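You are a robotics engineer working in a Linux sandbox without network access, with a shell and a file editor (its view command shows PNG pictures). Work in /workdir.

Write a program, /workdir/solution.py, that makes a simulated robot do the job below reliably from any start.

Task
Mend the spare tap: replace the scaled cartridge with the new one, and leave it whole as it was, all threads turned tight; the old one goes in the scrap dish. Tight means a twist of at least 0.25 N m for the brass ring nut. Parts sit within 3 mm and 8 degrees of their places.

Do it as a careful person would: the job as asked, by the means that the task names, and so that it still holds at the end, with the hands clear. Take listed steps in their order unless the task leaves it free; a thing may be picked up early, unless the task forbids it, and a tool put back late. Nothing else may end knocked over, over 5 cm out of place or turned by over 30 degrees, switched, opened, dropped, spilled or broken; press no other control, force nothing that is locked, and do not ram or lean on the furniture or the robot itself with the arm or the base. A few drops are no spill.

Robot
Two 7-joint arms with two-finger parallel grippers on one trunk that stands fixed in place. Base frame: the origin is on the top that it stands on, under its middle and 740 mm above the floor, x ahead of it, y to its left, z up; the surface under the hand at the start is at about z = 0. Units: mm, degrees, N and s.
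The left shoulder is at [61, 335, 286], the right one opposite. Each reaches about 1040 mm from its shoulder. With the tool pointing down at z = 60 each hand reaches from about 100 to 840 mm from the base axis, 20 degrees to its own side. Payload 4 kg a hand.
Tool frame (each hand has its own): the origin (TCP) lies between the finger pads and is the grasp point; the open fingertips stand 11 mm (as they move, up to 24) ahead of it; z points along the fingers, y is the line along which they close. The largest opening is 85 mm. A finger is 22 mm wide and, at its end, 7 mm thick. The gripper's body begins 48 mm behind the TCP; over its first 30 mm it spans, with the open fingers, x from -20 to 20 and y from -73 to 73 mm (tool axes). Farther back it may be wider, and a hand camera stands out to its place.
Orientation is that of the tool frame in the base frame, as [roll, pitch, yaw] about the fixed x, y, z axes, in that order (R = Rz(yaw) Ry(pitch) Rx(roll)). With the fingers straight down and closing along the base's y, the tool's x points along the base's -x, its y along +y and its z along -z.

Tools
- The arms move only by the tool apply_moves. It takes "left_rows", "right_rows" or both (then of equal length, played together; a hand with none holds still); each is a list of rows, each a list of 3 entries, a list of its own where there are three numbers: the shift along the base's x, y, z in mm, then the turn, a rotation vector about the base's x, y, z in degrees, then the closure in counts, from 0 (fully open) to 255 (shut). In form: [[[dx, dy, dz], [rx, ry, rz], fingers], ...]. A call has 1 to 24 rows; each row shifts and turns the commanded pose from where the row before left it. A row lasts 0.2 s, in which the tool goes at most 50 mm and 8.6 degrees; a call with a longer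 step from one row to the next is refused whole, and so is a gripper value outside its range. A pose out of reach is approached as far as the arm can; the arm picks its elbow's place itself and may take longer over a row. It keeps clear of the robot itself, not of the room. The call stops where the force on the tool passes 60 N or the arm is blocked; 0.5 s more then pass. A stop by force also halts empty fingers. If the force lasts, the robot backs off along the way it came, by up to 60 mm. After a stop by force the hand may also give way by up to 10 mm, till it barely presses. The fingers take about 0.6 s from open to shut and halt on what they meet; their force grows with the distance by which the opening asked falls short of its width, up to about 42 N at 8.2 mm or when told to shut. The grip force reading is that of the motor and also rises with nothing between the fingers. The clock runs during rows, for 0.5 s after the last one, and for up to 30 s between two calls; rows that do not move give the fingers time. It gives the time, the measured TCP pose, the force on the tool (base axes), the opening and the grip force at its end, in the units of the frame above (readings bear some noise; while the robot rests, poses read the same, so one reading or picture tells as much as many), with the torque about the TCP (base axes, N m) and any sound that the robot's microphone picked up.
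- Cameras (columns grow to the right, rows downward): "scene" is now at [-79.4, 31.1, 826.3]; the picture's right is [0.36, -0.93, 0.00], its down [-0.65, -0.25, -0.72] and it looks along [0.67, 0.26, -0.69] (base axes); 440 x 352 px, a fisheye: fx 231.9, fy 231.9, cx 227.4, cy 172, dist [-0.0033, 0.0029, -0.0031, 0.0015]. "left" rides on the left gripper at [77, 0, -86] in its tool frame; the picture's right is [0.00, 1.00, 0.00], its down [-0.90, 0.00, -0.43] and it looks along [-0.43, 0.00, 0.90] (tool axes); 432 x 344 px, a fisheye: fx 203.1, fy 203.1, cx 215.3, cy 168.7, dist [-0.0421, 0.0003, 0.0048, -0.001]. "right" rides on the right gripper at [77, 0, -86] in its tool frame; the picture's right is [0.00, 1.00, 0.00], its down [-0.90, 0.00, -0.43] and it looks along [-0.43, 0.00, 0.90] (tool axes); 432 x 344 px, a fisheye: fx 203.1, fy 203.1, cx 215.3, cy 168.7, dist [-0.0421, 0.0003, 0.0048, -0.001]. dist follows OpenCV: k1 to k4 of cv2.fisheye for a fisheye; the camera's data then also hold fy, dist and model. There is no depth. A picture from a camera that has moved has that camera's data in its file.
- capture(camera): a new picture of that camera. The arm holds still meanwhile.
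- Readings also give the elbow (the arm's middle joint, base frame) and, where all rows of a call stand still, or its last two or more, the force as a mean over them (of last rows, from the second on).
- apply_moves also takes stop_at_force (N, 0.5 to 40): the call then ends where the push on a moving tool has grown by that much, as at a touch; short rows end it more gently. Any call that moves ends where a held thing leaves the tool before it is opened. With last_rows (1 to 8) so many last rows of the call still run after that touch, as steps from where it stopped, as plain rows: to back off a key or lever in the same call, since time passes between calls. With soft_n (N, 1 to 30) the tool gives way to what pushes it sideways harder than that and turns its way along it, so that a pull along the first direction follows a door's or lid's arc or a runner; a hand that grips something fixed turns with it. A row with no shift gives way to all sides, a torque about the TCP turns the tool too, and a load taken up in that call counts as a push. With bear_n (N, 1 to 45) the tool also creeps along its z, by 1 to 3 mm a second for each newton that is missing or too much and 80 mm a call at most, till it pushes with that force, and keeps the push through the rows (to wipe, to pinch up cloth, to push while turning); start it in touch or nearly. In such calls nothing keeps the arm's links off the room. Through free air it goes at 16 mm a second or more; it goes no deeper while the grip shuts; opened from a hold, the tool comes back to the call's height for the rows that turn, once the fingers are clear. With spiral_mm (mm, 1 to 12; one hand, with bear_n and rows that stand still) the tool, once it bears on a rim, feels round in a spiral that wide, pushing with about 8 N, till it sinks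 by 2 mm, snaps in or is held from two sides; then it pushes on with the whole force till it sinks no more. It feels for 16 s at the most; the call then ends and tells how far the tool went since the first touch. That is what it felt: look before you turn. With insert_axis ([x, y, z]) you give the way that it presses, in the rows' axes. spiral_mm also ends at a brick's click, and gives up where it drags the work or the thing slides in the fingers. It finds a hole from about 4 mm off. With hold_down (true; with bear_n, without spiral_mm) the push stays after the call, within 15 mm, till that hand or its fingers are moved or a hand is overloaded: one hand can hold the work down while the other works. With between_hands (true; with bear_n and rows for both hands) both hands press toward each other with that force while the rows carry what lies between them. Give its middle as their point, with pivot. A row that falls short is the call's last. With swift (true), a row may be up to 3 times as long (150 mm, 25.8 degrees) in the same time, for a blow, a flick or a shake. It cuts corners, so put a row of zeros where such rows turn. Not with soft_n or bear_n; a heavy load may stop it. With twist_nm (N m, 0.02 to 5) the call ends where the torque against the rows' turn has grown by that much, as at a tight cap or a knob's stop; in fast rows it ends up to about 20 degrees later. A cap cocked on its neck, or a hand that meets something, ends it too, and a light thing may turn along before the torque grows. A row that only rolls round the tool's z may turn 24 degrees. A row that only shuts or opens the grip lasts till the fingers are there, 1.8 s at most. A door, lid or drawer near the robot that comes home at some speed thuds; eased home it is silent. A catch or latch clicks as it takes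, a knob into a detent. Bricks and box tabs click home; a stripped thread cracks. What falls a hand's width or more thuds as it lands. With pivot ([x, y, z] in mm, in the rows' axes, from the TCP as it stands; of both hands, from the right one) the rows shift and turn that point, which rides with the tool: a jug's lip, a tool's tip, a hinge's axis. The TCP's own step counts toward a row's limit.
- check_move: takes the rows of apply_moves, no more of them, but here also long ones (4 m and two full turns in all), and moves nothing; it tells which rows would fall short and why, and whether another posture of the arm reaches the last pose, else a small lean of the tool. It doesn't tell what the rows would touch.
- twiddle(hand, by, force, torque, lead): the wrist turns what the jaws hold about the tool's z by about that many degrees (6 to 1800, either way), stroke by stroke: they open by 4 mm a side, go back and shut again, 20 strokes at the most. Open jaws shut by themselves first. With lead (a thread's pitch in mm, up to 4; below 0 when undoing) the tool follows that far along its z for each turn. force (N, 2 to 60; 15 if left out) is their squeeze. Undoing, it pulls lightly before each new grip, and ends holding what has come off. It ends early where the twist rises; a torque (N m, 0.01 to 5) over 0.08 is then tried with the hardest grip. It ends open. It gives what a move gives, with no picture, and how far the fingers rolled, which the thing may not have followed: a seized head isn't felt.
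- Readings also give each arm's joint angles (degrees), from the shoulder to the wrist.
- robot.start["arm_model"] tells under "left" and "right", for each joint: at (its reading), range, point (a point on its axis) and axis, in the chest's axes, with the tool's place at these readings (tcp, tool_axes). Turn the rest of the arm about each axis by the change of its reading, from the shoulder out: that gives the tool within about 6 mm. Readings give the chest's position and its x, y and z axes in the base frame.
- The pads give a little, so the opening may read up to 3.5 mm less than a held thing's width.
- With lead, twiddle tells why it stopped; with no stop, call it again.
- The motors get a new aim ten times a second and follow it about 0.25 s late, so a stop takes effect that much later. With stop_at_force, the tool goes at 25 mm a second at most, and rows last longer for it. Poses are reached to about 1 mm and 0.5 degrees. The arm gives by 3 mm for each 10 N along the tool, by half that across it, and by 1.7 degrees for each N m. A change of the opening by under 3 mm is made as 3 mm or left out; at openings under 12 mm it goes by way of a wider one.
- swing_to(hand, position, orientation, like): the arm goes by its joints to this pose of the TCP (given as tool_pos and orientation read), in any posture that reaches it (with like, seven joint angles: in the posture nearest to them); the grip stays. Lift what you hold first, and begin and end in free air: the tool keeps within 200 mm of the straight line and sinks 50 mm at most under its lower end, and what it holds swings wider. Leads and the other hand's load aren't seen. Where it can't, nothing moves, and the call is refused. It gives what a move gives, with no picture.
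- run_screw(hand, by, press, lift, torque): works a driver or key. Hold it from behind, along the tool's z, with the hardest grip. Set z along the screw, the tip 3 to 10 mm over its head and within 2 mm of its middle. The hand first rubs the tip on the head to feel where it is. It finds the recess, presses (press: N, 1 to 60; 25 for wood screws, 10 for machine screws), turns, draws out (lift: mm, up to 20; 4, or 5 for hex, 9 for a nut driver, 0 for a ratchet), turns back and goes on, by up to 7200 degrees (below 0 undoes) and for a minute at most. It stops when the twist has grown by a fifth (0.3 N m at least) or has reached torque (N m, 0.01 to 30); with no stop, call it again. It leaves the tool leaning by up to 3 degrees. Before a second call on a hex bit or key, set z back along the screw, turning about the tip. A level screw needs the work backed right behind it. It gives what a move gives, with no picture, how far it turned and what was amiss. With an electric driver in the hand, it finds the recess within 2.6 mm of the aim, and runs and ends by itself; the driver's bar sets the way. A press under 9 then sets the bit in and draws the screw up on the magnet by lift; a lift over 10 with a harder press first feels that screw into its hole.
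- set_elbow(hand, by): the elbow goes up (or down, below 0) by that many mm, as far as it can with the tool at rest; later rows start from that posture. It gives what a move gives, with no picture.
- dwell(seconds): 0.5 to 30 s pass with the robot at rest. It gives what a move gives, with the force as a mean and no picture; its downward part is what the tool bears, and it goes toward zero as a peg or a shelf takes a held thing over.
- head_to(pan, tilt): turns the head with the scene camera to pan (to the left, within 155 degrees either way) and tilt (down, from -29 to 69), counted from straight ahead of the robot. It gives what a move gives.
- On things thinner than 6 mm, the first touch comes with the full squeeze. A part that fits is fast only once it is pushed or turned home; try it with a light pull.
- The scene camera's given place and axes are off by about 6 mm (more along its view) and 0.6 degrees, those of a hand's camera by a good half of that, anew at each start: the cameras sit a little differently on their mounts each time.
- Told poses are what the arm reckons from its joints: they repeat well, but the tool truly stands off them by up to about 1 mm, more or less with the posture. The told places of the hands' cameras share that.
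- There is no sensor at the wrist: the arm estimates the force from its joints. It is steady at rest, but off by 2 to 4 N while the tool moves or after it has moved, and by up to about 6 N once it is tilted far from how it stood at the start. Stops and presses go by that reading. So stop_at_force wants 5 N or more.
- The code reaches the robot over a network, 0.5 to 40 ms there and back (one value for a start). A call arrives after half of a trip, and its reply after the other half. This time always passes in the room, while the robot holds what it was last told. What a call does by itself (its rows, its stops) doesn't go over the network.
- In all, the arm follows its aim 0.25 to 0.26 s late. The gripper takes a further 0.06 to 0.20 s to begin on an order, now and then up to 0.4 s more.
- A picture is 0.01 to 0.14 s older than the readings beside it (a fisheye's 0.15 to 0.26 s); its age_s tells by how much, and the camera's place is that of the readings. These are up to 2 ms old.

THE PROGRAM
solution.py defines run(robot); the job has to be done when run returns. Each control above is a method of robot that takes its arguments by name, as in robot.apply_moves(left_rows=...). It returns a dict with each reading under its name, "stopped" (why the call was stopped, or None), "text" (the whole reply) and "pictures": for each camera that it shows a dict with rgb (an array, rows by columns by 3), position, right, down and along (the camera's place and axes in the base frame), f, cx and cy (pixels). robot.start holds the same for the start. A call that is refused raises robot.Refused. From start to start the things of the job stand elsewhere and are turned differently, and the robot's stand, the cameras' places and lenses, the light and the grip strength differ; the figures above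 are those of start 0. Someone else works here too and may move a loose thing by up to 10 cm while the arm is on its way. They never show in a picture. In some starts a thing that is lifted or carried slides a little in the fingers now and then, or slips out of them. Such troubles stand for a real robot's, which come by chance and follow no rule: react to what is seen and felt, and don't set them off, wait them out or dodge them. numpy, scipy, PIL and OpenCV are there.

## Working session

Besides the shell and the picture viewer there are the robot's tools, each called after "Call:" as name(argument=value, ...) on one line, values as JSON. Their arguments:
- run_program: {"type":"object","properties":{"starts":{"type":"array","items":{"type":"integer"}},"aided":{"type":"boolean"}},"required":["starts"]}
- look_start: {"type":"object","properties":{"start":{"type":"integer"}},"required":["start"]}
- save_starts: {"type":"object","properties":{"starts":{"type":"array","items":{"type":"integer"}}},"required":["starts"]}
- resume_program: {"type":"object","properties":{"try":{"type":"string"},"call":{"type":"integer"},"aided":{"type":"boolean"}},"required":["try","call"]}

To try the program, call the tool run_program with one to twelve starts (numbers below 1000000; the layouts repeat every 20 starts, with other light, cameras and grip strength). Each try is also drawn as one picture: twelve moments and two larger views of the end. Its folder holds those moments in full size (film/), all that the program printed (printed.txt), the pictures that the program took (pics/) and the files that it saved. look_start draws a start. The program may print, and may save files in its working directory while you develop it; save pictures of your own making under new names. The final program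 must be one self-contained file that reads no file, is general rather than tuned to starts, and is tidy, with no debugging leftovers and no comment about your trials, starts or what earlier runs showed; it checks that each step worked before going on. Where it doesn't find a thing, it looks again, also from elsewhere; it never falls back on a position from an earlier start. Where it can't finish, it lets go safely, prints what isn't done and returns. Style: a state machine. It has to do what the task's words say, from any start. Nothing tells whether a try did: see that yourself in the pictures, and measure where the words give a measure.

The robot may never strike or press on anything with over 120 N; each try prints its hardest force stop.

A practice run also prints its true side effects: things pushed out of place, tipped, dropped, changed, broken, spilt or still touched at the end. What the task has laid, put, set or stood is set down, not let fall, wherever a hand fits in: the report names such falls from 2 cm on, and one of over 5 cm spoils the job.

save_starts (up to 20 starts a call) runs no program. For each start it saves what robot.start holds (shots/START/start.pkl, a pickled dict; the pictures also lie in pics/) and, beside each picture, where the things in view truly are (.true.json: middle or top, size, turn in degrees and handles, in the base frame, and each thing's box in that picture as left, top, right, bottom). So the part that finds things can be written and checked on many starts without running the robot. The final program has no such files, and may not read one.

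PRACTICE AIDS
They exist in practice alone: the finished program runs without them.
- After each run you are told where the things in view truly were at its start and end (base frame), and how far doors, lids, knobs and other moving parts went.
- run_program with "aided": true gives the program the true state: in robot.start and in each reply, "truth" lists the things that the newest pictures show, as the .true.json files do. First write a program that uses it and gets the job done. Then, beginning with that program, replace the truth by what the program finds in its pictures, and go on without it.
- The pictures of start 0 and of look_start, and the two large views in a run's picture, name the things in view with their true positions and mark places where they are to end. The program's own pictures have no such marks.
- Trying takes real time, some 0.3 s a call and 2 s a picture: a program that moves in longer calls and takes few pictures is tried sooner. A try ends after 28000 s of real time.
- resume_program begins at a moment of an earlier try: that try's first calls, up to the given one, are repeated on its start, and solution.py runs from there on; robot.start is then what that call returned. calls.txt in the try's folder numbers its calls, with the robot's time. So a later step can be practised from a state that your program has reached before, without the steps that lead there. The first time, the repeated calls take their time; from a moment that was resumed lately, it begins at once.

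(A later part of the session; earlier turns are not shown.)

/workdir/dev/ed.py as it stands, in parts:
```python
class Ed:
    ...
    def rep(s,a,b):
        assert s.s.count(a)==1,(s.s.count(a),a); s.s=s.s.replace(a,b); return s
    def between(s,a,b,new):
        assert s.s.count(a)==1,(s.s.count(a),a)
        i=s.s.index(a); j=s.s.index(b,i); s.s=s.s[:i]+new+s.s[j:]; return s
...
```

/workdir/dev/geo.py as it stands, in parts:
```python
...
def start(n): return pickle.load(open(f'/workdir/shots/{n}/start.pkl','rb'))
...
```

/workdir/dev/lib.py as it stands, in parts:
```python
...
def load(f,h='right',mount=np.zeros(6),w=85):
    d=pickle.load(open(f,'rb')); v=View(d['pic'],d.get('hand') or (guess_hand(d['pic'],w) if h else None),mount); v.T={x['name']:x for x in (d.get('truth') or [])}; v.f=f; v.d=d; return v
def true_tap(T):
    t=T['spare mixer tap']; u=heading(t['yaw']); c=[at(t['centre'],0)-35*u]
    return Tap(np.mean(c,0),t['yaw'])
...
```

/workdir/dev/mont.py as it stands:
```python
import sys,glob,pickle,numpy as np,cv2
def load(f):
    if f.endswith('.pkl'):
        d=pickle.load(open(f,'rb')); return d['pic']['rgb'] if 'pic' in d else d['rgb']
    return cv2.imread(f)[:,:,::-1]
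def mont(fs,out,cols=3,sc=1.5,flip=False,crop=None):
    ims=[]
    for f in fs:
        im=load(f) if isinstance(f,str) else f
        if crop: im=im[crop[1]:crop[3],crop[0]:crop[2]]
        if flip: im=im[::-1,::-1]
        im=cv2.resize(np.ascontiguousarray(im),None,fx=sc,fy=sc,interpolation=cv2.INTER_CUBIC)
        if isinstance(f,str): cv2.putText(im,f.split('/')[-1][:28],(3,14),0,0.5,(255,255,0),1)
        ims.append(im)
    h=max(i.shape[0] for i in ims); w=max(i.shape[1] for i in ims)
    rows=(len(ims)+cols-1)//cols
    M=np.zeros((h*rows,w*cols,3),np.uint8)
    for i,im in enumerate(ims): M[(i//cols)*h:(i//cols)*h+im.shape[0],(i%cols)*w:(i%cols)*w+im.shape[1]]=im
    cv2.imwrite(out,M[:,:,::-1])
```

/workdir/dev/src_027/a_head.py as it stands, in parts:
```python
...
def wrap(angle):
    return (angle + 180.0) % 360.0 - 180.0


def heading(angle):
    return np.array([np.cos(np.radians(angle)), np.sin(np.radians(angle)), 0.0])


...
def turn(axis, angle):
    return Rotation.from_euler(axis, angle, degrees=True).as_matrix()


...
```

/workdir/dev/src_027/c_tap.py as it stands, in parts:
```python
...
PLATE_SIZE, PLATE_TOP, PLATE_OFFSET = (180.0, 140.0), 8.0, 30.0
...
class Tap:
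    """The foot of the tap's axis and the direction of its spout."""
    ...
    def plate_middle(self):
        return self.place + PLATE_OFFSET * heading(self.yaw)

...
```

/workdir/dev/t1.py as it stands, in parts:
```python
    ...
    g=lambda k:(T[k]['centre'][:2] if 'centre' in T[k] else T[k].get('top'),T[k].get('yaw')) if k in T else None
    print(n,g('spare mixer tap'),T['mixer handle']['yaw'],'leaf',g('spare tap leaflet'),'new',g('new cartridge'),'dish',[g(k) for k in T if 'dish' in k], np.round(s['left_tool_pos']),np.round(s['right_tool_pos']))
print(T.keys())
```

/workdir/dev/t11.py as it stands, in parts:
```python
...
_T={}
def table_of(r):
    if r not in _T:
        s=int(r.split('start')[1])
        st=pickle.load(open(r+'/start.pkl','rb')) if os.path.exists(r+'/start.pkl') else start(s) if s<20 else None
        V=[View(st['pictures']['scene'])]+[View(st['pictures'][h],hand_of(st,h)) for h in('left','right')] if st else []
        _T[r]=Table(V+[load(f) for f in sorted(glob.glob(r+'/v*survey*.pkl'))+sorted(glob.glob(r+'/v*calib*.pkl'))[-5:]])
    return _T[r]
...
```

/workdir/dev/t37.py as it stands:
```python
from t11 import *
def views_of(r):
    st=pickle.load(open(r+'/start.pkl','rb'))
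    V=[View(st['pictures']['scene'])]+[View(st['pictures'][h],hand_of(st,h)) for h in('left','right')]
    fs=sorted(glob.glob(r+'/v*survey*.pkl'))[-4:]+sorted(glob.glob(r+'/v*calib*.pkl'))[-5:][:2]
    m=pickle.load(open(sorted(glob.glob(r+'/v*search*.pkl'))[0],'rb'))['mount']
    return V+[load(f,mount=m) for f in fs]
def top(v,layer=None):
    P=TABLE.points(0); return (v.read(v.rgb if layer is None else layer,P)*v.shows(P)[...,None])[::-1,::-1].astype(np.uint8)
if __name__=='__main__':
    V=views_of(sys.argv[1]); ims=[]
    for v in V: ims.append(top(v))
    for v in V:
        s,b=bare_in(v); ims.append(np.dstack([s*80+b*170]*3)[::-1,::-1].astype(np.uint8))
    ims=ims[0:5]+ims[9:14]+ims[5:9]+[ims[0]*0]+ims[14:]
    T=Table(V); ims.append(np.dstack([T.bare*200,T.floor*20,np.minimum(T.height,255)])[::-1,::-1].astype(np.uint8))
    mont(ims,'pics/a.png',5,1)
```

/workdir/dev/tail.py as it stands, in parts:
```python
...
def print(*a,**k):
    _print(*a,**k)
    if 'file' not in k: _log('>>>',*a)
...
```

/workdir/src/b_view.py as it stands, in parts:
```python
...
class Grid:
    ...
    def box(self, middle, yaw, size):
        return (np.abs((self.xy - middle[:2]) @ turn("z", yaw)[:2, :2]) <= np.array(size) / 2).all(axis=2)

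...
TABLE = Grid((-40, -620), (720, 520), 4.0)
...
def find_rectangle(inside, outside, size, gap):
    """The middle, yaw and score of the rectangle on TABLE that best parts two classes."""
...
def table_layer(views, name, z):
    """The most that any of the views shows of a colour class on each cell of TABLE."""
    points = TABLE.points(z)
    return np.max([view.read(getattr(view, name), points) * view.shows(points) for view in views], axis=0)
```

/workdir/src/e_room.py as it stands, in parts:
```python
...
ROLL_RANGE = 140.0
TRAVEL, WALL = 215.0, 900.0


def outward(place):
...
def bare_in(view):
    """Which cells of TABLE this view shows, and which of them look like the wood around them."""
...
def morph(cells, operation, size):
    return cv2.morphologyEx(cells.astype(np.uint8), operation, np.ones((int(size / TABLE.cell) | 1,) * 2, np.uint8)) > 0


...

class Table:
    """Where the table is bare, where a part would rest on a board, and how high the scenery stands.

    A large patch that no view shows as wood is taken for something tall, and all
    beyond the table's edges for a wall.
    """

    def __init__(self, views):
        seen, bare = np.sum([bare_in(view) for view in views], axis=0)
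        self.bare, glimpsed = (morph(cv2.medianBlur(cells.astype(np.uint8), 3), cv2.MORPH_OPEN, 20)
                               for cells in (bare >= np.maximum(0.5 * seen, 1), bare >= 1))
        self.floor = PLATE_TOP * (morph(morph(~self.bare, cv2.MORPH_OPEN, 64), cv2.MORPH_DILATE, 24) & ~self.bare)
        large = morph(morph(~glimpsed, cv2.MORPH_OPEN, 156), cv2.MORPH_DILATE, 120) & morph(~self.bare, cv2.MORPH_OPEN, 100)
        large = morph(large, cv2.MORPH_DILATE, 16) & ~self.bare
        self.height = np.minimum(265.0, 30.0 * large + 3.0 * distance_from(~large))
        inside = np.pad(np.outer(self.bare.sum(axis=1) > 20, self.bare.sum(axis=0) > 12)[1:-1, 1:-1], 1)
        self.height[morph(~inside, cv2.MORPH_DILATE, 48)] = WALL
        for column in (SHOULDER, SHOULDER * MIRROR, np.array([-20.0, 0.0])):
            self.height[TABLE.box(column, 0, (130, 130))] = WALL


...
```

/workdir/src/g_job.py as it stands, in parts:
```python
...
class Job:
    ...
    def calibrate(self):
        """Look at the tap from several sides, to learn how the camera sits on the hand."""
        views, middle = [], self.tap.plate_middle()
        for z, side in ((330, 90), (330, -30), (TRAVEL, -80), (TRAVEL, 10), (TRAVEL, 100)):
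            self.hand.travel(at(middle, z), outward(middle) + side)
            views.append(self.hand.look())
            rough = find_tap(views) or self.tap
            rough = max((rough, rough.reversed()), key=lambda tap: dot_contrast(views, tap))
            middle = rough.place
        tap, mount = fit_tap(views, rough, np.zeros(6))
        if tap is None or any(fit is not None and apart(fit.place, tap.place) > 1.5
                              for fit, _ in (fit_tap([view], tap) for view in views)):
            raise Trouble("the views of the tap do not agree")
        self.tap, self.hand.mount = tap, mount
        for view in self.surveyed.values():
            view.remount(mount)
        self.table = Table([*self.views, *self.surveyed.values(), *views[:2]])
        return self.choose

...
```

```bash
cd /workdir && export PYTHONPATH=dev:$PYTHONPATH; cat > dev/t38.py <<'E'
from t37 import *
import lib
def leaf(V):
    for v in V[3:]:
        if 'spare tap leaflet' in v.T: return v.T['spare tap leaflet']
def runs():
    seen=set()
    for r in sorted(glob.glob('runs/0[2-9]?_start*'),reverse=True):
        s=r.split('start')[1]
        if (s in seen and s!='302') or not os.path.exists(r+'/start.pkl') or not glob.glob(r+'/v*search*.pkl'): continue
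        seen.add(s); yield r
if __name__=='__main__':
    ims=[]
    for r in runs():
        try: V=views_of(r)
        except Exception as e: continue
        t=leaf(V)
        if not t: continue
        T=Table(V); u=(TABLE.xy-t['centre'][:2])@turn('z',t['yaw'])[:2,:2]
        H=np.where(np.abs(u[...,0])<210,265*(1-np.abs(u[...,1])/96.5),0).clip(0)
        miss=((H>40)&(T.height<0.6*H)&(TABLE.xy[...,0]<t['centre'][0]+20)).sum()*16/100
        inner=(TABLE.xy[...,0]>140)&(TABLE.xy[...,0]<560)&(np.abs(TABLE.xy[...,1]+50)<480)&~TABLE.box(np.array(t['centre']),t['yaw'],(520,260))
        false=((T.height>=45)&inner).sum()*16/100; nb=(~T.bare&inner).sum()*16/100
        if miss>5 or false>20 or len(sys.argv)>1:
            print(r[5:],'miss cm2',round(miss),'false',round(false),'nonbare',round(nb))
            im=np.dstack([T.bare*200,(H>0)*120,np.minimum(T.height,255)])[::-1,::-1].astype(np.uint8).copy(); cv2.putText(im,r[5:],(3,12),0,0.45,(255,255,255),1)
            ims+=[top(V[3]),im]
    if ims: mont(ims[:42],'pics/a.png',6,0.8)
    print(len(list(runs())))
E
rm -f pics/a.png; time python3 dev/t38.py
```

```text
029_start308 miss cm2 6 false 1 nonbare 1053
029_start302 miss cm2 214 false 371 nonbare 1203
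028_start311 miss cm2 7 false 0 nonbare 987
028_start307 miss cm2 6 false 0 nonbare 808
028_start305 miss cm2 213 false 160 nonbare 1019
028_start304 miss cm2 21 false 0 nonbare 947
028_start303 miss cm2 6 false 7 nonbare 932
028_start302 miss cm2 214 false 1 nonbare 1197
028_start301 miss cm2 7 false 174 nonbare 954
028_start300 miss cm2 10 false 109 nonbare 1100
027_start117 miss cm2 4 false 63 nonbare 826
027_start112 miss cm2 12 false 152 nonbare 853
027_start107 miss cm2 16 false 78 nonbare 892
027_start101 miss cm2 3 false 38 nonbare 947
026_start5 miss cm2 0 false 179 nonbare 888
026_start207 miss cm2 11 false 145 nonbare 816
026_start206 miss cm2 215 false 2 nonbare 1219
026_start204 miss cm2 17 false 0 nonbare 1078
026_start203 miss cm2 5 false 29 nonbare 920
026_start200 miss cm2 7 false 164 nonbare 1206
026_start18 miss cm2 12 false 196 nonbare 1400
026_start16 miss cm2 14 false 0 nonbare 959
024_start119 miss cm2 8 false 22 nonbare 950
024_start111 miss cm2 10 false 0 nonbare 996
024_start105 miss cm2 0 false 39 nonbare 1037
023_start0 miss cm2 7 false 0 nonbare 1322
40
real	0m11.585s
user	0m11.281s
sys	0m0.251s
```

View /workdir/pics/a.png

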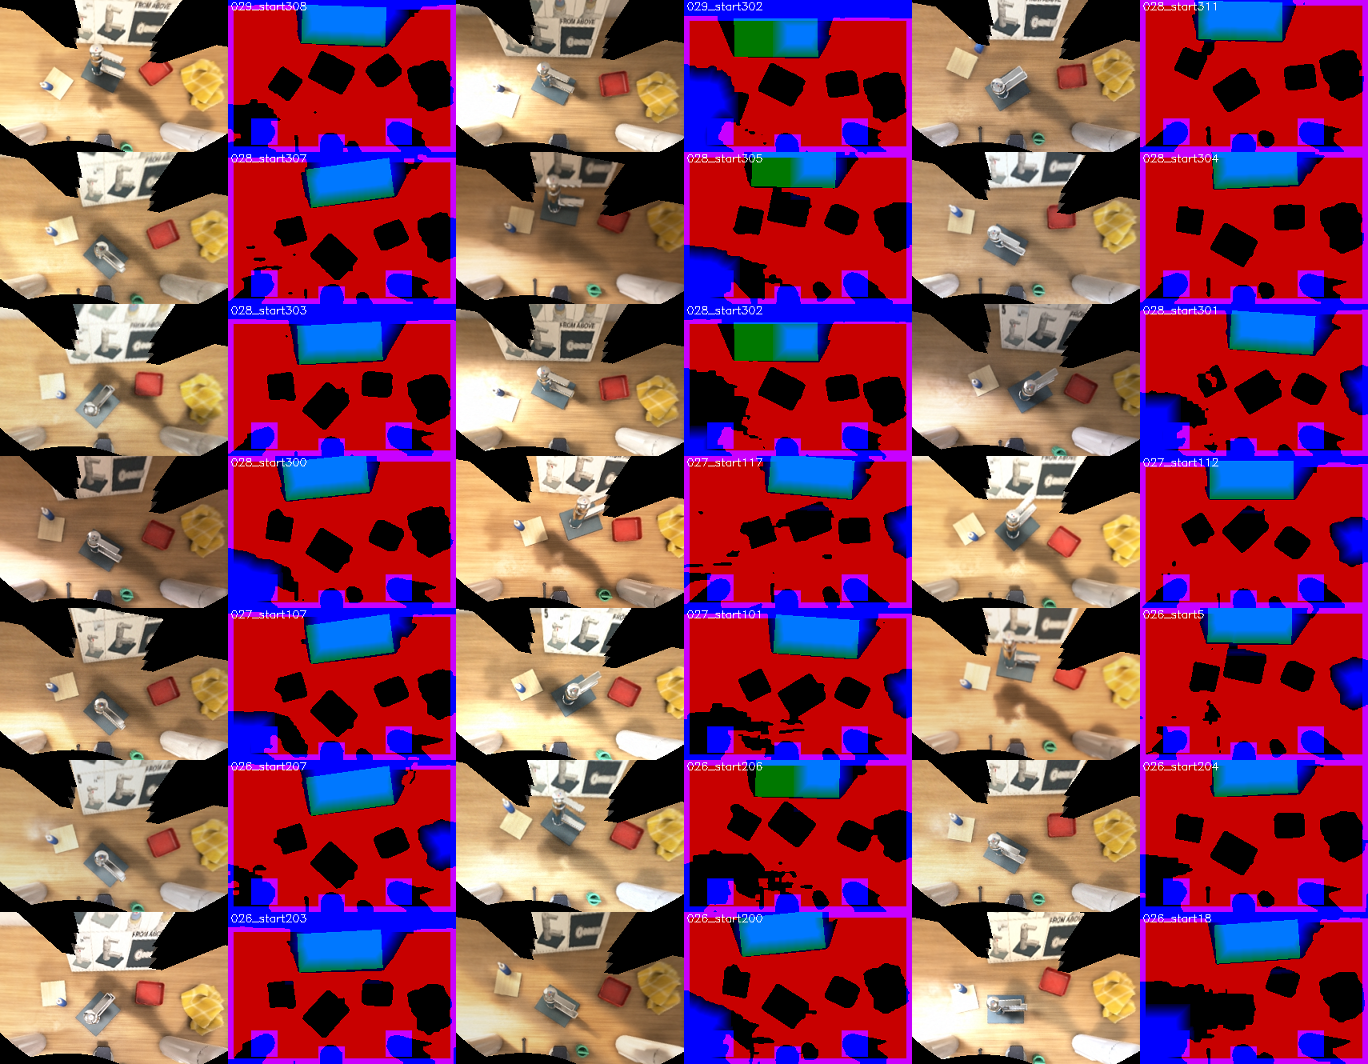

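```bash
cd /workdir && export PYTHONPATH=dev:$PYTHONPATH; python3 - <<'E'
import sys; sys.path.insert(0,'dev')
from ed import Ed
with Ed('src/e_room.py') as e:
    e.between("class Table:","        inside = np.pad(",'''def leaflet_height(views, bare, tap):
    """How high the leaflet stands on each cell of TABLE.  It is a printed tent that faces the robot."""
    plate = TABLE.box(tap.plate_middle(), tap.yaw, np.array(PLATE_SIZE) + 30)
    printed = morph(morph((table_layer(views, "teal", 0) > 0.5) & ~plate, cv2.MORPH_OPEN, 20), cv2.MORPH_DILATE, 200)
    score, middle, yaw = find_rectangle(printed & ~bare & ~plate, bare | plate, (80.0, LEAFLET_WIDTH), 10.0)
    if score < 0.25:
        return np.zeros(bare.shape)
    depth, side = np.moveaxis((TABLE.xy - middle[:2]) @ turn("z", wrap(2 * yaw) / 2)[:2, :2], 2, 0)
    return np.where((depth > -50) & (np.abs(side) < LEAFLET_WIDTH / 2 + 20), np.minimum(30 + 2.8 * (depth + 50), LEAFLET_TOP), 0)


class Table:
    """Where the table is bare, where a part would rest on a board, and how high the scenery stands.

    All beyond the table's edges is taken for a wall.
    """

    def __init__(self, views, tap):
        seen, bare = np.sum([bare_in(view) for view in views], axis=0)
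        self.bare = morph(cv2.medianBlur((bare >= np.maximum(0.5 * seen, 1)).astype(np.uint8), 3), cv2.MORPH_OPEN, 20)
        self.floor = PLATE_TOP * (morph(morph(~self.bare, cv2.MORPH_OPEN, 64), cv2.MORPH_DILATE, 24) & ~self.bare)
        self.height = leaflet_height(views, self.bare, tap)
''')
    e.rep("TRAVEL, WALL = 215.0, 900.0\n","TRAVEL, WALL = 215.0, 900.0\nLEAFLET_WIDTH, LEAFLET_TOP = 420.0, 265.0\n")
with Ed('src/g_job.py') as e:
    e.rep("*views[:2]])","*views[:2]], tap)")
with Ed('dev/t37.py') as e:
    e.rep("T=Table(V)","T=Table(V,tap_of(V))")
    e.rep("def top(","def tap_of(V): return true_tap(next(v.T for v in V[3:] if 'spare mixer tap' in v.T))\ndef top(")
with Ed('dev/t38.py') as e:
    e.rep("T=Table(V);","T=Table(V,tap_of(V)); res=LAST[0]; e=(res[1]+56.5*heading(wrap(2*res[2])/2)-t['centre'])[:2]; print(r[5:],round(res[0],2),e.round(),round(wrap(2*(res[2]-t['yaw']+90))/2),t['size'],end=' | ');")
    e.rep("if __name__","LAST=[0]; _fr=lib.find_rectangle\ndef _f(*a):\n    LAST[0]=_fr(*a); return LAST[0]\nlib.find_rectangle=_f\nif __name__")
with Ed('dev/t11.py') as e:
    e.rep("""_T[r]=Table(V+[load(f) for f in sorted(glob.glob(r+'/v*survey*.pkl'))+sorted(glob.glob(r+'/v*calib*.pkl'))[-5:]])""","""W=[load(f) for f in sorted(glob.glob(r+'/v*survey*.pkl'))+sorted(glob.glob(r+'/v*calib*.pkl'))[-5:]]; _T[r]=Table(V+W,Tap(*W[-1].d['tap']))""")
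E
rm -f pics/a.png; time python3 dev/t38.py | sed 's/\[420.0, 193.0, 265.0\]//g'
```

```text
029_start310 0.49 [ -8. -16.] 0  | 029_start309 0.48 [-4. 20.] -1  | 029_start308 0.48 [-7. 17.] -2  | 029_start302 0.47 [ -6. -34.] 0  | 029_start302 miss cm2 12 false 5 nonbare 1203
028_start311 0.43 [-10. -76.] 1  | 028_start311 miss cm2 56 false 27 nonbare 987
028_start307 0.48 [-8. 13.] 0  | 028_start306 0.47 [-4. 30.] 2  | 028_start306 miss cm2 10 false 0 nonbare 958
028_start305 0.44 [ -6. -41.] 1  | 028_start305 miss cm2 20 false 3 nonbare 1019
028_start304 0.48 [-8. 10.] 1  | 028_start303 0.47 [-7. 18.] 1  | 028_start302 0.47 [ -6. -34.] 0  | 028_start302 miss cm2 12 false 5 nonbare 1197
028_start301 0.49 [-3. 12.] 0  | 028_start300 0.46 [ -4. -24.] -2  | 027_start117 0.49 [-5. 19.] 1  | 027_start115 0.46 [-6. 27.] -3  | 027_start115 miss cm2 8 false 0 nonbare 1340
027_start112 0.48 [-6. 17.] 0  | 027_start11 0.44 [ -6. -28.] 1  | 027_start11 miss cm2 8 false 0 nonbare 1097
027_start109 0.47 [-8. 20.] -1  | 027_start107 0.49 [-8.  9.] 0  | 027_start106 0.47 [-4. 26.] 2  | 027_start106 miss cm2 5 false 0 nonbare 1373
027_start101 0.49 [-3. 16.] 0  | 026_start5 0.45 [-10. -41.] 1  | 026_start5 miss cm2 20 false 4 nonbare 888
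026_start214 0.47 [-6. 18.] -2  | 026_start213 0.47 [ -7. -24.] -1  | 026_start208 0.47 [-7. 16.] -2  | 026_start207 0.49 [-4. 13.] 0  | 026_start206 0.47 [-4. 26.] 1  | 026_start206 miss cm2 5 false 0 nonbare 1219
026_start204 0.47 [-8. 10.] -3  | 026_start203 0.46 [-10.  10.] -3  | 026_start202 0.47 [-2. 30.] 0  | 026_start202 miss cm2 9 false 0 nonbare 949
026_start200 0.48 [-8. 12.] -2  | 026_start18 0.46 [ -2. -36.] 0  | 026_start18 miss cm2 18 false 4 nonbare 1400
026_start16 0.47 [-5. 12.] -1  | 024_start119 0.48 [-4. 15.] -1  | 024_start114 0.47 [-6. 26.] 2  | 024_start114 miss cm2 5 false 0 nonbare 958
024_start111 0.43 [-6.  8.] 1  | 024_start110 0.48 [ -8. -12.] 0  | 024_start105 0.46 [-6. 27.] 1  | 024_start105 miss cm2 7 false 0 nonbare 1037
023_start0 0.47 [-8. 16.] -2  | 40
real	0m27.622s
user	0m27.435s
sys	0m0.165s
```

```bash
cd /workdir && ls && ls dev src runs 2>/dev/null | head -150 && wc -l src/*
```

```text
dev
pics
runs
shots
solution.py
src
start0
dev:
after.txt
base.py
before.txt
build.sh
crops.py
data.py
e1.py
e10.py
e11.py
e12.py
e13.py
e14.py
e2.py
e3.py
e4.py
e5.py
e6.py
e7.py
e8.py
e9.py
ed.py
f.sh
geo.py
lib.py
mont.py
o0.txt
o1.txt
oldsel.pkl
oldtruth.pkl
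oldxy.pkl
plot.py
res.pkl
src_020
src_027
t1.py
t10.py
t11.py
t12.py
t13.py
t14.py
t15.py
t16.py
t17.py
t18.py
t19.py
t2.py
t20.py
t21.py
t22.py
t23.py
t24.py
t25.py
t26.py
t3.py
t30.out
t30.pkl
t30.py
t31.py
t32.py
t33.py
t34.py
t35.py
t35_0.pkl
t35_1.pkl
t36.py
t37.py
t38.py
t4.py
t5.py
t6.py
t7.py
t8.py
t9.py
tail.py
v.py
x1.py
x2.py
x3.py
x4.py

runs:
002_start0
003_start0
004_start0
005_start0
006_start0
007_start0
008_start0
009_start0
010_start0
011_start0
012_start0
013_start0
014_start0
015_start0
016_start1
016_start5
016_start8
017_start1
018_start1
019_start1
020_start0
020_start13
020_start16
020_start18
020_start2
020_start27
020_start3
020_start34
020_start4
020_start5
020_start6
020_start8
021_start1
021_start3
021_start8
022_start1
022_start3
022_start8
023_start0
023_start11
023_start18
023_start4
024_start101
024_start105
024_start106
024_start107
024_start109
024_start110
024_start111
024_start112
024_start114
024_start115
024_start117
024_start119
025_start101
025_start109
025_start11
025_start112
026_start16
026_start18
026_start200
026_start202
026_start203
026_start204
026_start206
026_start207
026_start208
026_start213
   56 src/a_head.py
  167 src/b_view.py
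  119 src/c_tap.py
  266 src/d_parts.py
  160 src/e_room.py
  161 src/f_hand.py
  592 src/g_job.py
 1521 total
```

```bash
cd /workdir && cat src/a_head.py src/b_view.py src/c_tap.py
```

```text
"""Replace the cartridge of a mixer tap and put the tap together again.

The right hand does the work and looks with its own camera.  Lengths are in mm,
angles in degrees, and places in the base frame unless it says otherwise.
"""
import re
from collections import Counter
from contextlib import suppress
from dataclasses import dataclass, replace
from functools import cached_property
from operator import itemgetter

import cv2
import numpy as np
from scipy.optimize import least_squares
from scipy.spatial.transform import Rotation

UP = np.array([0.0, 0.0, 1.0])


class Trouble(Exception):
    """A step did not work out."""


def wrap(angle):
    return (angle + 180.0) % 360.0 - 180.0


def heading(angle):
    return np.array([np.cos(np.radians(angle)), np.sin(np.radians(angle)), 0.0])


def bearing(vector):
    return float(np.degrees(np.arctan2(vector[1], vector[0])))


def turn(axis, angle):
    return Rotation.from_euler(axis, angle, degrees=True).as_matrix()


def tool_axes(phi, tilt=0.0):
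    """The tool pointing down with its camera toward phi, and its wrist leaning that way by tilt."""
    return turn("z", phi + 180) @ turn("y", -tilt) @ np.diag([-1.0, 1.0, -1.0])


def at(place, z):
    return np.array([place[0], place[1], z], float)


def apart(a, b):
    return float(np.hypot(a[0] - b[0], a[1] - b[1]))


def ramp(value, zero, one):
    return np.clip((value - zero) / (one - zero), 0.0, 1.0)


# ---------------------------------------------------------------- pictures

WOOD = (0.26, 0.36)    # the table's log R/G and log G/B, which set the white balance


def blur(layer, sigma):
    return cv2.GaussianBlur(layer, (0, 0), sigma)


class View:
    """A fisheye picture with its camera's pose and its colour classes."""

    def __init__(self, picture, hand=None, mount=np.zeros(6)):
        self.rgb = picture["rgb"].astype(np.float32)
        self.focal = np.array([picture["f"], picture.get("fy", picture["f"])])
        self.middle = np.array([picture["cx"], picture["cy"]])
        self.dist = np.array(picture["dist"], float)
        self.told_place = np.array(picture["position"], float)
        u, _, vt = np.linalg.svd([picture["right"], picture["down"], picture["along"]])
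        self.told_axes = u @ vt
        self.hand = hand
        self.remount(mount)

        smooth = blur(self.rgb, 0.7)
        red, green, blue = np.moveaxis(np.log(smooth + 6.0), 2, 0)
        ruddy, sallow, light = red - green, green - blue, smooth.mean(axis=2)
        woody = (np.abs(ruddy - WOOD[0]) < 0.18) & (np.abs(sallow - WOOD[1]) < 0.18) & (np.abs(light - 115) < 70)
        if woody.sum() > 3000:
            ruddy, sallow = (hue - np.median(hue[woody]) + usual for hue, usual in zip((ruddy, sallow), WOOD))
        self.ruddy, self.sallow, self.light = ruddy.astype(np.float32), sallow.astype(np.float32), light
        ruddy, sallow = self.ruddy, self.sallow
        self.shade = np.log(light + 15.0)
        self.wood = ramp(ruddy, 0.06, 0.13) * ramp(ruddy, 0.56, 0.48) * ramp(sallow, 0.15, 0.22) * ramp(sallow, 0.62, 0.54)
        self.teal = ramp(ruddy, 0.05, -0.01) * ramp(sallow, -0.24, -0.16) * ramp(sallow, 0.14, 0.08) * ramp(light, 230, 200)
        self.red = ramp(ruddy - sallow, 0.2, 0.4)
        self.blue = ramp(sallow, 0.06, -0.12) * ramp(ruddy + sallow, 0.05, -0.2)
        self.brass = np.maximum(ramp(sallow, 0.46, 0.58), ramp(smooth[..., 1], 232, 246))
        palest = np.interp(light, [165, 250], [0.38, 0.125])    # the wood loses colour in a glare
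        self.grey = ramp((ruddy + sallow) / palest, 1.2, 0.8) * np.maximum(ramp(ruddy, -0.07, -0.01), ramp(light, 170, 200))
        self.grey += (0.5 - self.grey) * ramp(light, 45, 25)

    @cached_property
    def mottled(self):
        """Brown like the wood, but deeper in colour, and spotted where the wood has a grain."""
        brown = cv2.erode(self.wood.astype(np.float32), np.ones((3, 3)))
        depth = self.ruddy + self.sallow
        depth = brown * (depth - blur(depth * brown, 30) / (blur(brown, 30) + 1e-4))
        dy, dx = np.gradient(blur(depth, 0.7) - blur(depth, 2.5))
        xx, xy, yy = (blur(brown * product, 2.5) for product in (dx * dx, dx * dy, dy * dy))
        spots = np.sqrt(np.maximum((xx + yy) / 2 - np.hypot((xx - yy) / 2, xy), 0))
        usual = np.median(spots[brown > 0.9]) if brown.max() > 0.9 else 1.0
        sign = cv2.morphologyEx(np.log(spots / usual + 0.5) + 7 * blur(depth, 1), cv2.MORPH_CLOSE, np.ones((9, 9)))
        enough = np.maximum(0.55 * cv2.dilate(blur(sign, 2), np.ones((15, 15))), 1.1)
        return (self.wood * ramp(sign - enough, 0.0, 0.4)).astype(np.float32)

    def remount(self, mount):
        """Correct the told pose by a shift and a turn in the camera's own axes."""
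        self.place = self.told_place + mount[:3] @ self.told_axes
        self.axes = cv2.Rodrigues(np.radians(mount[3:6]))[0] @ self.told_axes

    def project(self, points):
        ray = (points - self.place) @ self.axes.T
        side = np.hypot(ray[..., 0], ray[..., 1]) + 1e-9
        angle = np.arctan2(side, ray[..., 2])
        bent = angle * np.polyval(np.append(self.dist[::-1], 1.0), angle ** 2)
        return ray[..., :2] * (bent / side)[..., None] * self.focal + self.middle

    @staticmethod
    def pick(layer, pixels):
        flat = pixels.reshape(-1, 2).astype(np.float32)
        padded = np.pad(flat, ((0, -len(flat) % 256), (0, 0))).reshape(-1, 256, 2)
        values = cv2.remap(layer, padded, None, cv2.INTER_LINEAR)
        return values.reshape(-1, *layer.shape[2:])[:len(flat)].reshape(pixels.shape[:-1] + layer.shape[2:])

    def read(self, layer, points):
        return self.pick(layer, self.project(points))

    def shows(self, points):
        """Which points lie in the picture and are not behind the gripper."""
        pixels = self.project(points)
        seen = (np.hypot(*np.moveaxis((pixels - self.middle) / self.focal, -1, 0)) < 1.02)
        seen &= (pixels > 4).all(-1) & (pixels < np.array(self.rgb.shape[1::-1]) - 5).all(-1)
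        if self.hand is None:
            return seen
        tcp, axes, opening = self.hand
        eye = (self.place - tcp) @ axes
        ray = (points - self.place) @ axes
        for x in (-20.0, -12.0, 0.0, 12.0, 20.0):
            share = (x - eye[0]) / np.minimum(ray[..., 0], -1e-6)
            side = np.abs(eye[1] + share * ray[..., 1]) - opening / 2
            ahead = eye[2] + share * ray[..., 2]
            tip = fingertip(opening) + 3.0
            finger = (abs(x) < 15) & (ahead < tip) & (side > -2) & (side < 13 + 0.55 * (tip - ahead))
            links = (ahead < tip - 42) & (side > 0.6 * (ahead - tip + 42)) & (side < 45)
            palm = (ahead < -46) & (side < 45)
            seen &= ~((finger | links | palm) & (share < 1.0))
        return seen


def fingertip(opening):
    """How far the fingertips stand ahead of the TCP."""
    return float(np.interp(opening, [0, 35, 50, 62, 74, 85], [24, 23.6, 21.5, 19, 15.5, 11]))


class Grid:
    """Square cells on a level plane."""

    def __init__(self, low, high, cell):
        self.low, self.cell = np.array(low[:2], float), cell
        x, y = (np.arange(low[i], high[i], cell) for i in (0, 1))
        self.xy = np.stack(np.meshgrid(x, y, indexing="ij"), -1)

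    def points(self, z):
        return np.dstack([self.xy, np.full(self.xy.shape[:2], float(z))])

    def index(self, points):
        index = np.rint((points[..., :2] - self.low) / self.cell).astype(int)
        index = np.clip(index, 0, np.array(self.xy.shape[:2]) - 1)
        return index[..., 0], index[..., 1]

    def box(self, middle, yaw, size):
        return (np.abs((self.xy - middle[:2]) @ turn("z", yaw)[:2, :2]) <= np.array(size) / 2).all(axis=2)

    def disc(self, middle, radius):
        return np.linalg.norm(self.xy - middle[:2], axis=2) <= radius


TABLE = Grid((-40, -620), (720, 520), 4.0)


def rim_points(size, yaw, step, margin=0.0):
    """Points round a level rectangle about the origin, and their outward normals."""
    points, normals = [], []
    for quarter in range(4):
        out, along = heading(yaw + 90 * quarter), heading(yaw + 90 * quarter + 90)
        half = size[1 - quarter % 2] / 2 - margin
        for offset in np.linspace(-half, half, int(2 * half / step) + 1):
            points.append(out * size[quarter % 2] / 2 + along * offset)
            normals.append(out)
    return np.array(points), np.array(normals)


def find_rectangle(inside, outside, size, gap):
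    """The middle, yaw and score of the rectangle on TABLE that best parts two classes."""
    reach = int((np.hypot(*size) / 2 + gap) / TABLE.cell) + 2
    best = (0.0, None, 0.0)
    for yaw in np.arange(0.0, 180.0, 4.0):
        points, normals = rim_points(size, yaw, 6.0, 8.0)
        shares = []
        for layer, side in ((inside, -gap), (outside, gap)):
            kernel = np.zeros((2 * reach + 1,) * 2, np.float32)
            index = np.rint((points + side * normals)[:, :2] / TABLE.cell).astype(int) + reach
            np.add.at(kernel, tuple(index.T), 1.0 / len(points))
            shares.append(cv2.filter2D(layer.astype(np.float32), -1, kernel, borderType=cv2.BORDER_CONSTANT))
        score = blur(shares[0] * shares[1], 1.0)
        cell = np.unravel_index(score.argmax(), score.shape)
        if score[cell] > best[0]:
            best = (float(score[cell]), at(TABLE.xy[cell], 0), yaw)
    return best


def table_layer(views, name, z):
    """The most that any of the views shows of a colour class on each cell of TABLE."""
    points = TABLE.points(z)
    return np.max([view.read(getattr(view, name), points) * view.shows(points) for view in views], axis=0)


# ---------------------------------------------------------------- the tap

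PLATE_SIZE, PLATE_TOP, PLATE_OFFSET = (180.0, 140.0), 8.0, 30.0
DOTS_HEIGHT, DOTS_APART = 154.3, 8.0


@dataclass
class Tap:
    """The foot of the tap's axis and the direction of its spout."""
    place: np.ndarray
    yaw: float

    def plate_middle(self):
        return self.place + PLATE_OFFSET * heading(self.yaw)

    def reversed(self):
        """The other pose that has its plate in the same place."""
        return Tap(2 * self.plate_middle() - self.place, self.yaw + 180)

    def outline(self, eye):
        """Points where the plate ends against the table for this eye, and their normals."""
        points, normals = rim_points(PLATE_SIZE, self.yaw, 5.0, 8.0)
        points = points + self.plate_middle()
        facing = ((eye - points) * normals).sum(axis=1) > 0
        return points + np.where(facing, 0.0, PLATE_TOP)[:, None] * UP, normals

    def hides(self, eye, points):
        """Which points the tap's body, spout or lever may cover."""
        hidden = np.zeros(points.shape[:-1], bool)
        along, across = heading(self.yaw), heading(self.yaw + 90)
        for z in np.arange(10.0, 175.0, 8.0):
            share = (z - eye[2]) / (points[..., 2] - eye[2])
            spot = eye + share[..., None] * (points - eye) - self.place
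            u, v = spot @ along, spot @ across
            hidden |= np.hypot(u, v) < 31
            if 55 < z < 100 or z > 145:
                hidden |= (u > 0) & (u < (138 if z < 100 else 99)) & (np.abs(v) < 19)
        return hidden


def find_tap(views, like=0.0):
    """A rough pose of the tap, from its dark plate on the table, or None.

    Of the two ways that the spout may point, it is the one nearer to the yaw given.
    """
    score, middle, yaw = find_rectangle(table_layer(views, "teal", PLATE_TOP), table_layer(views, "wood", 0), PLATE_SIZE, 8.0)
    yaw = like + wrap(2 * (yaw - like)) / 2
    return Tap(middle - PLATE_OFFSET * heading(yaw), yaw) if score > 0.25 else None


def dot_contrast(views, tap):
    """How plainly the handle's red and blue dots show over the axis of this pose."""
    spots = Grid(tap.place - 8, tap.place + 9, 1.0).points(DOTS_HEIGHT)
    aside = DOTS_APART / 2 * heading(tap.yaw + 90)
    return sum((view.read(view.ruddy, spots - aside) - view.read(view.ruddy, spots + aside)).max() for view in views)


def plate_edges(view, tap, reach):
    """Where the plate's outline is seen: the points' numbers, their pixels and normals."""
    points, normals = tap.outline(view.place)
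    pixels = view.project(points)
    tangent = view.project(points + np.cross(UP, normals)) - pixels
    across = tangent[:, ::-1] * [1, -1] / np.linalg.norm(tangent, axis=1)[:, None]
    across *= np.sign(((view.project(points + normals) - pixels) * across).sum(axis=1))[:, None]
    steps = np.arange(-reach - 4, reach + 4.01, 0.25)
    lines = pixels[:, None] + steps[:, None] * across[:, None]
    teal, wood = view.pick(view.teal, lines), view.pick(view.wood, lines)
    red = view.pick(view.rgb, lines) @ np.array([1.0, 0.0, -0.7], np.float32)
    slope = (red[:, 20:-12] - red[:, 12:-20]) * teal[:, :-32] * np.maximum(wood[:, 32:], 0.3)
    clear = np.ones(len(points), bool)
    for side in (-6.0, 6.0):
        clear &= view.shows(points + side * normals) & ~tap.hides(view.place, points + side * normals)
    numbers, found = [], []
    for i in np.flatnonzero(clear & (slope.max(axis=1) > 5)):
        stretch = red[i, slope[i].argmax():][2:31]
        low, high = stretch[:3].mean(), stretch[-3:].mean()
        if high - low > 12:
            bright = np.clip((stretch - low) / (high - low), -0.1, 1.1)
            offset = steps[slope[i].argmax() + 30] + 0.125 - 0.25 * bright.sum()
            numbers.append(i)
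            found.append(pixels[i] + offset * across[i])
    return numbers, np.reshape(found, (-1, 2)), across[numbers]


def fit_tap(views, tap, mount=None):
    """Refine the tap's pose on the plate's edges, and the camera's mount if one is given.

    Returns the pose, or None if the edges do not bear it out, and the mount.
    """
    state = np.concatenate([tap.place[:2], [tap.yaw, 0.0], [] if mount is None else mount])

    def pose(values):
        if mount is not None:
            for view in views:
                view.remount(values[4:])
        return Tap(at(values, 0), values[2])

    def misses(values, edges):
        guess = pose(values)
        return np.concatenate([
            ((view.project(guess.outline(view.place)[0][numbers]) - pixels) * across).sum(axis=1) + values[3]
            for view, (numbers, pixels, across) in zip(views, edges)])

    def cost(values, edges):
        prior = values[3:] / np.array([0.5, 3, 3, 3, 0.4, 0.4, 0.4])[:len(values) - 3]
        return np.concatenate([misses(values, edges), 0.5 * prior])

    for reach in (9, 4, 2):
        edges = [plate_edges(view, pose(state), reach) for view in views]
        if sum(len(numbers) for numbers, _, _ in edges) < 20:
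            return None, mount
        state = least_squares(cost, state, args=(edges,), loss="cauchy", f_scale=reach / 5, max_nfev=20).x
    fitting = np.abs(misses(state, edges)) < 0.8
    normals = rim_points(PLATE_SIZE, 0, 5.0, 8.0)[1][np.concatenate([numbers for numbers, _, _ in edges]).astype(int)]
    if np.abs(normals[fitting, :2]).sum(axis=0).min() < 8 * len(views) or fitting.mean() < 0.7:
        return None, mount
    return pose(state), (None if mount is None else state[4:])
```

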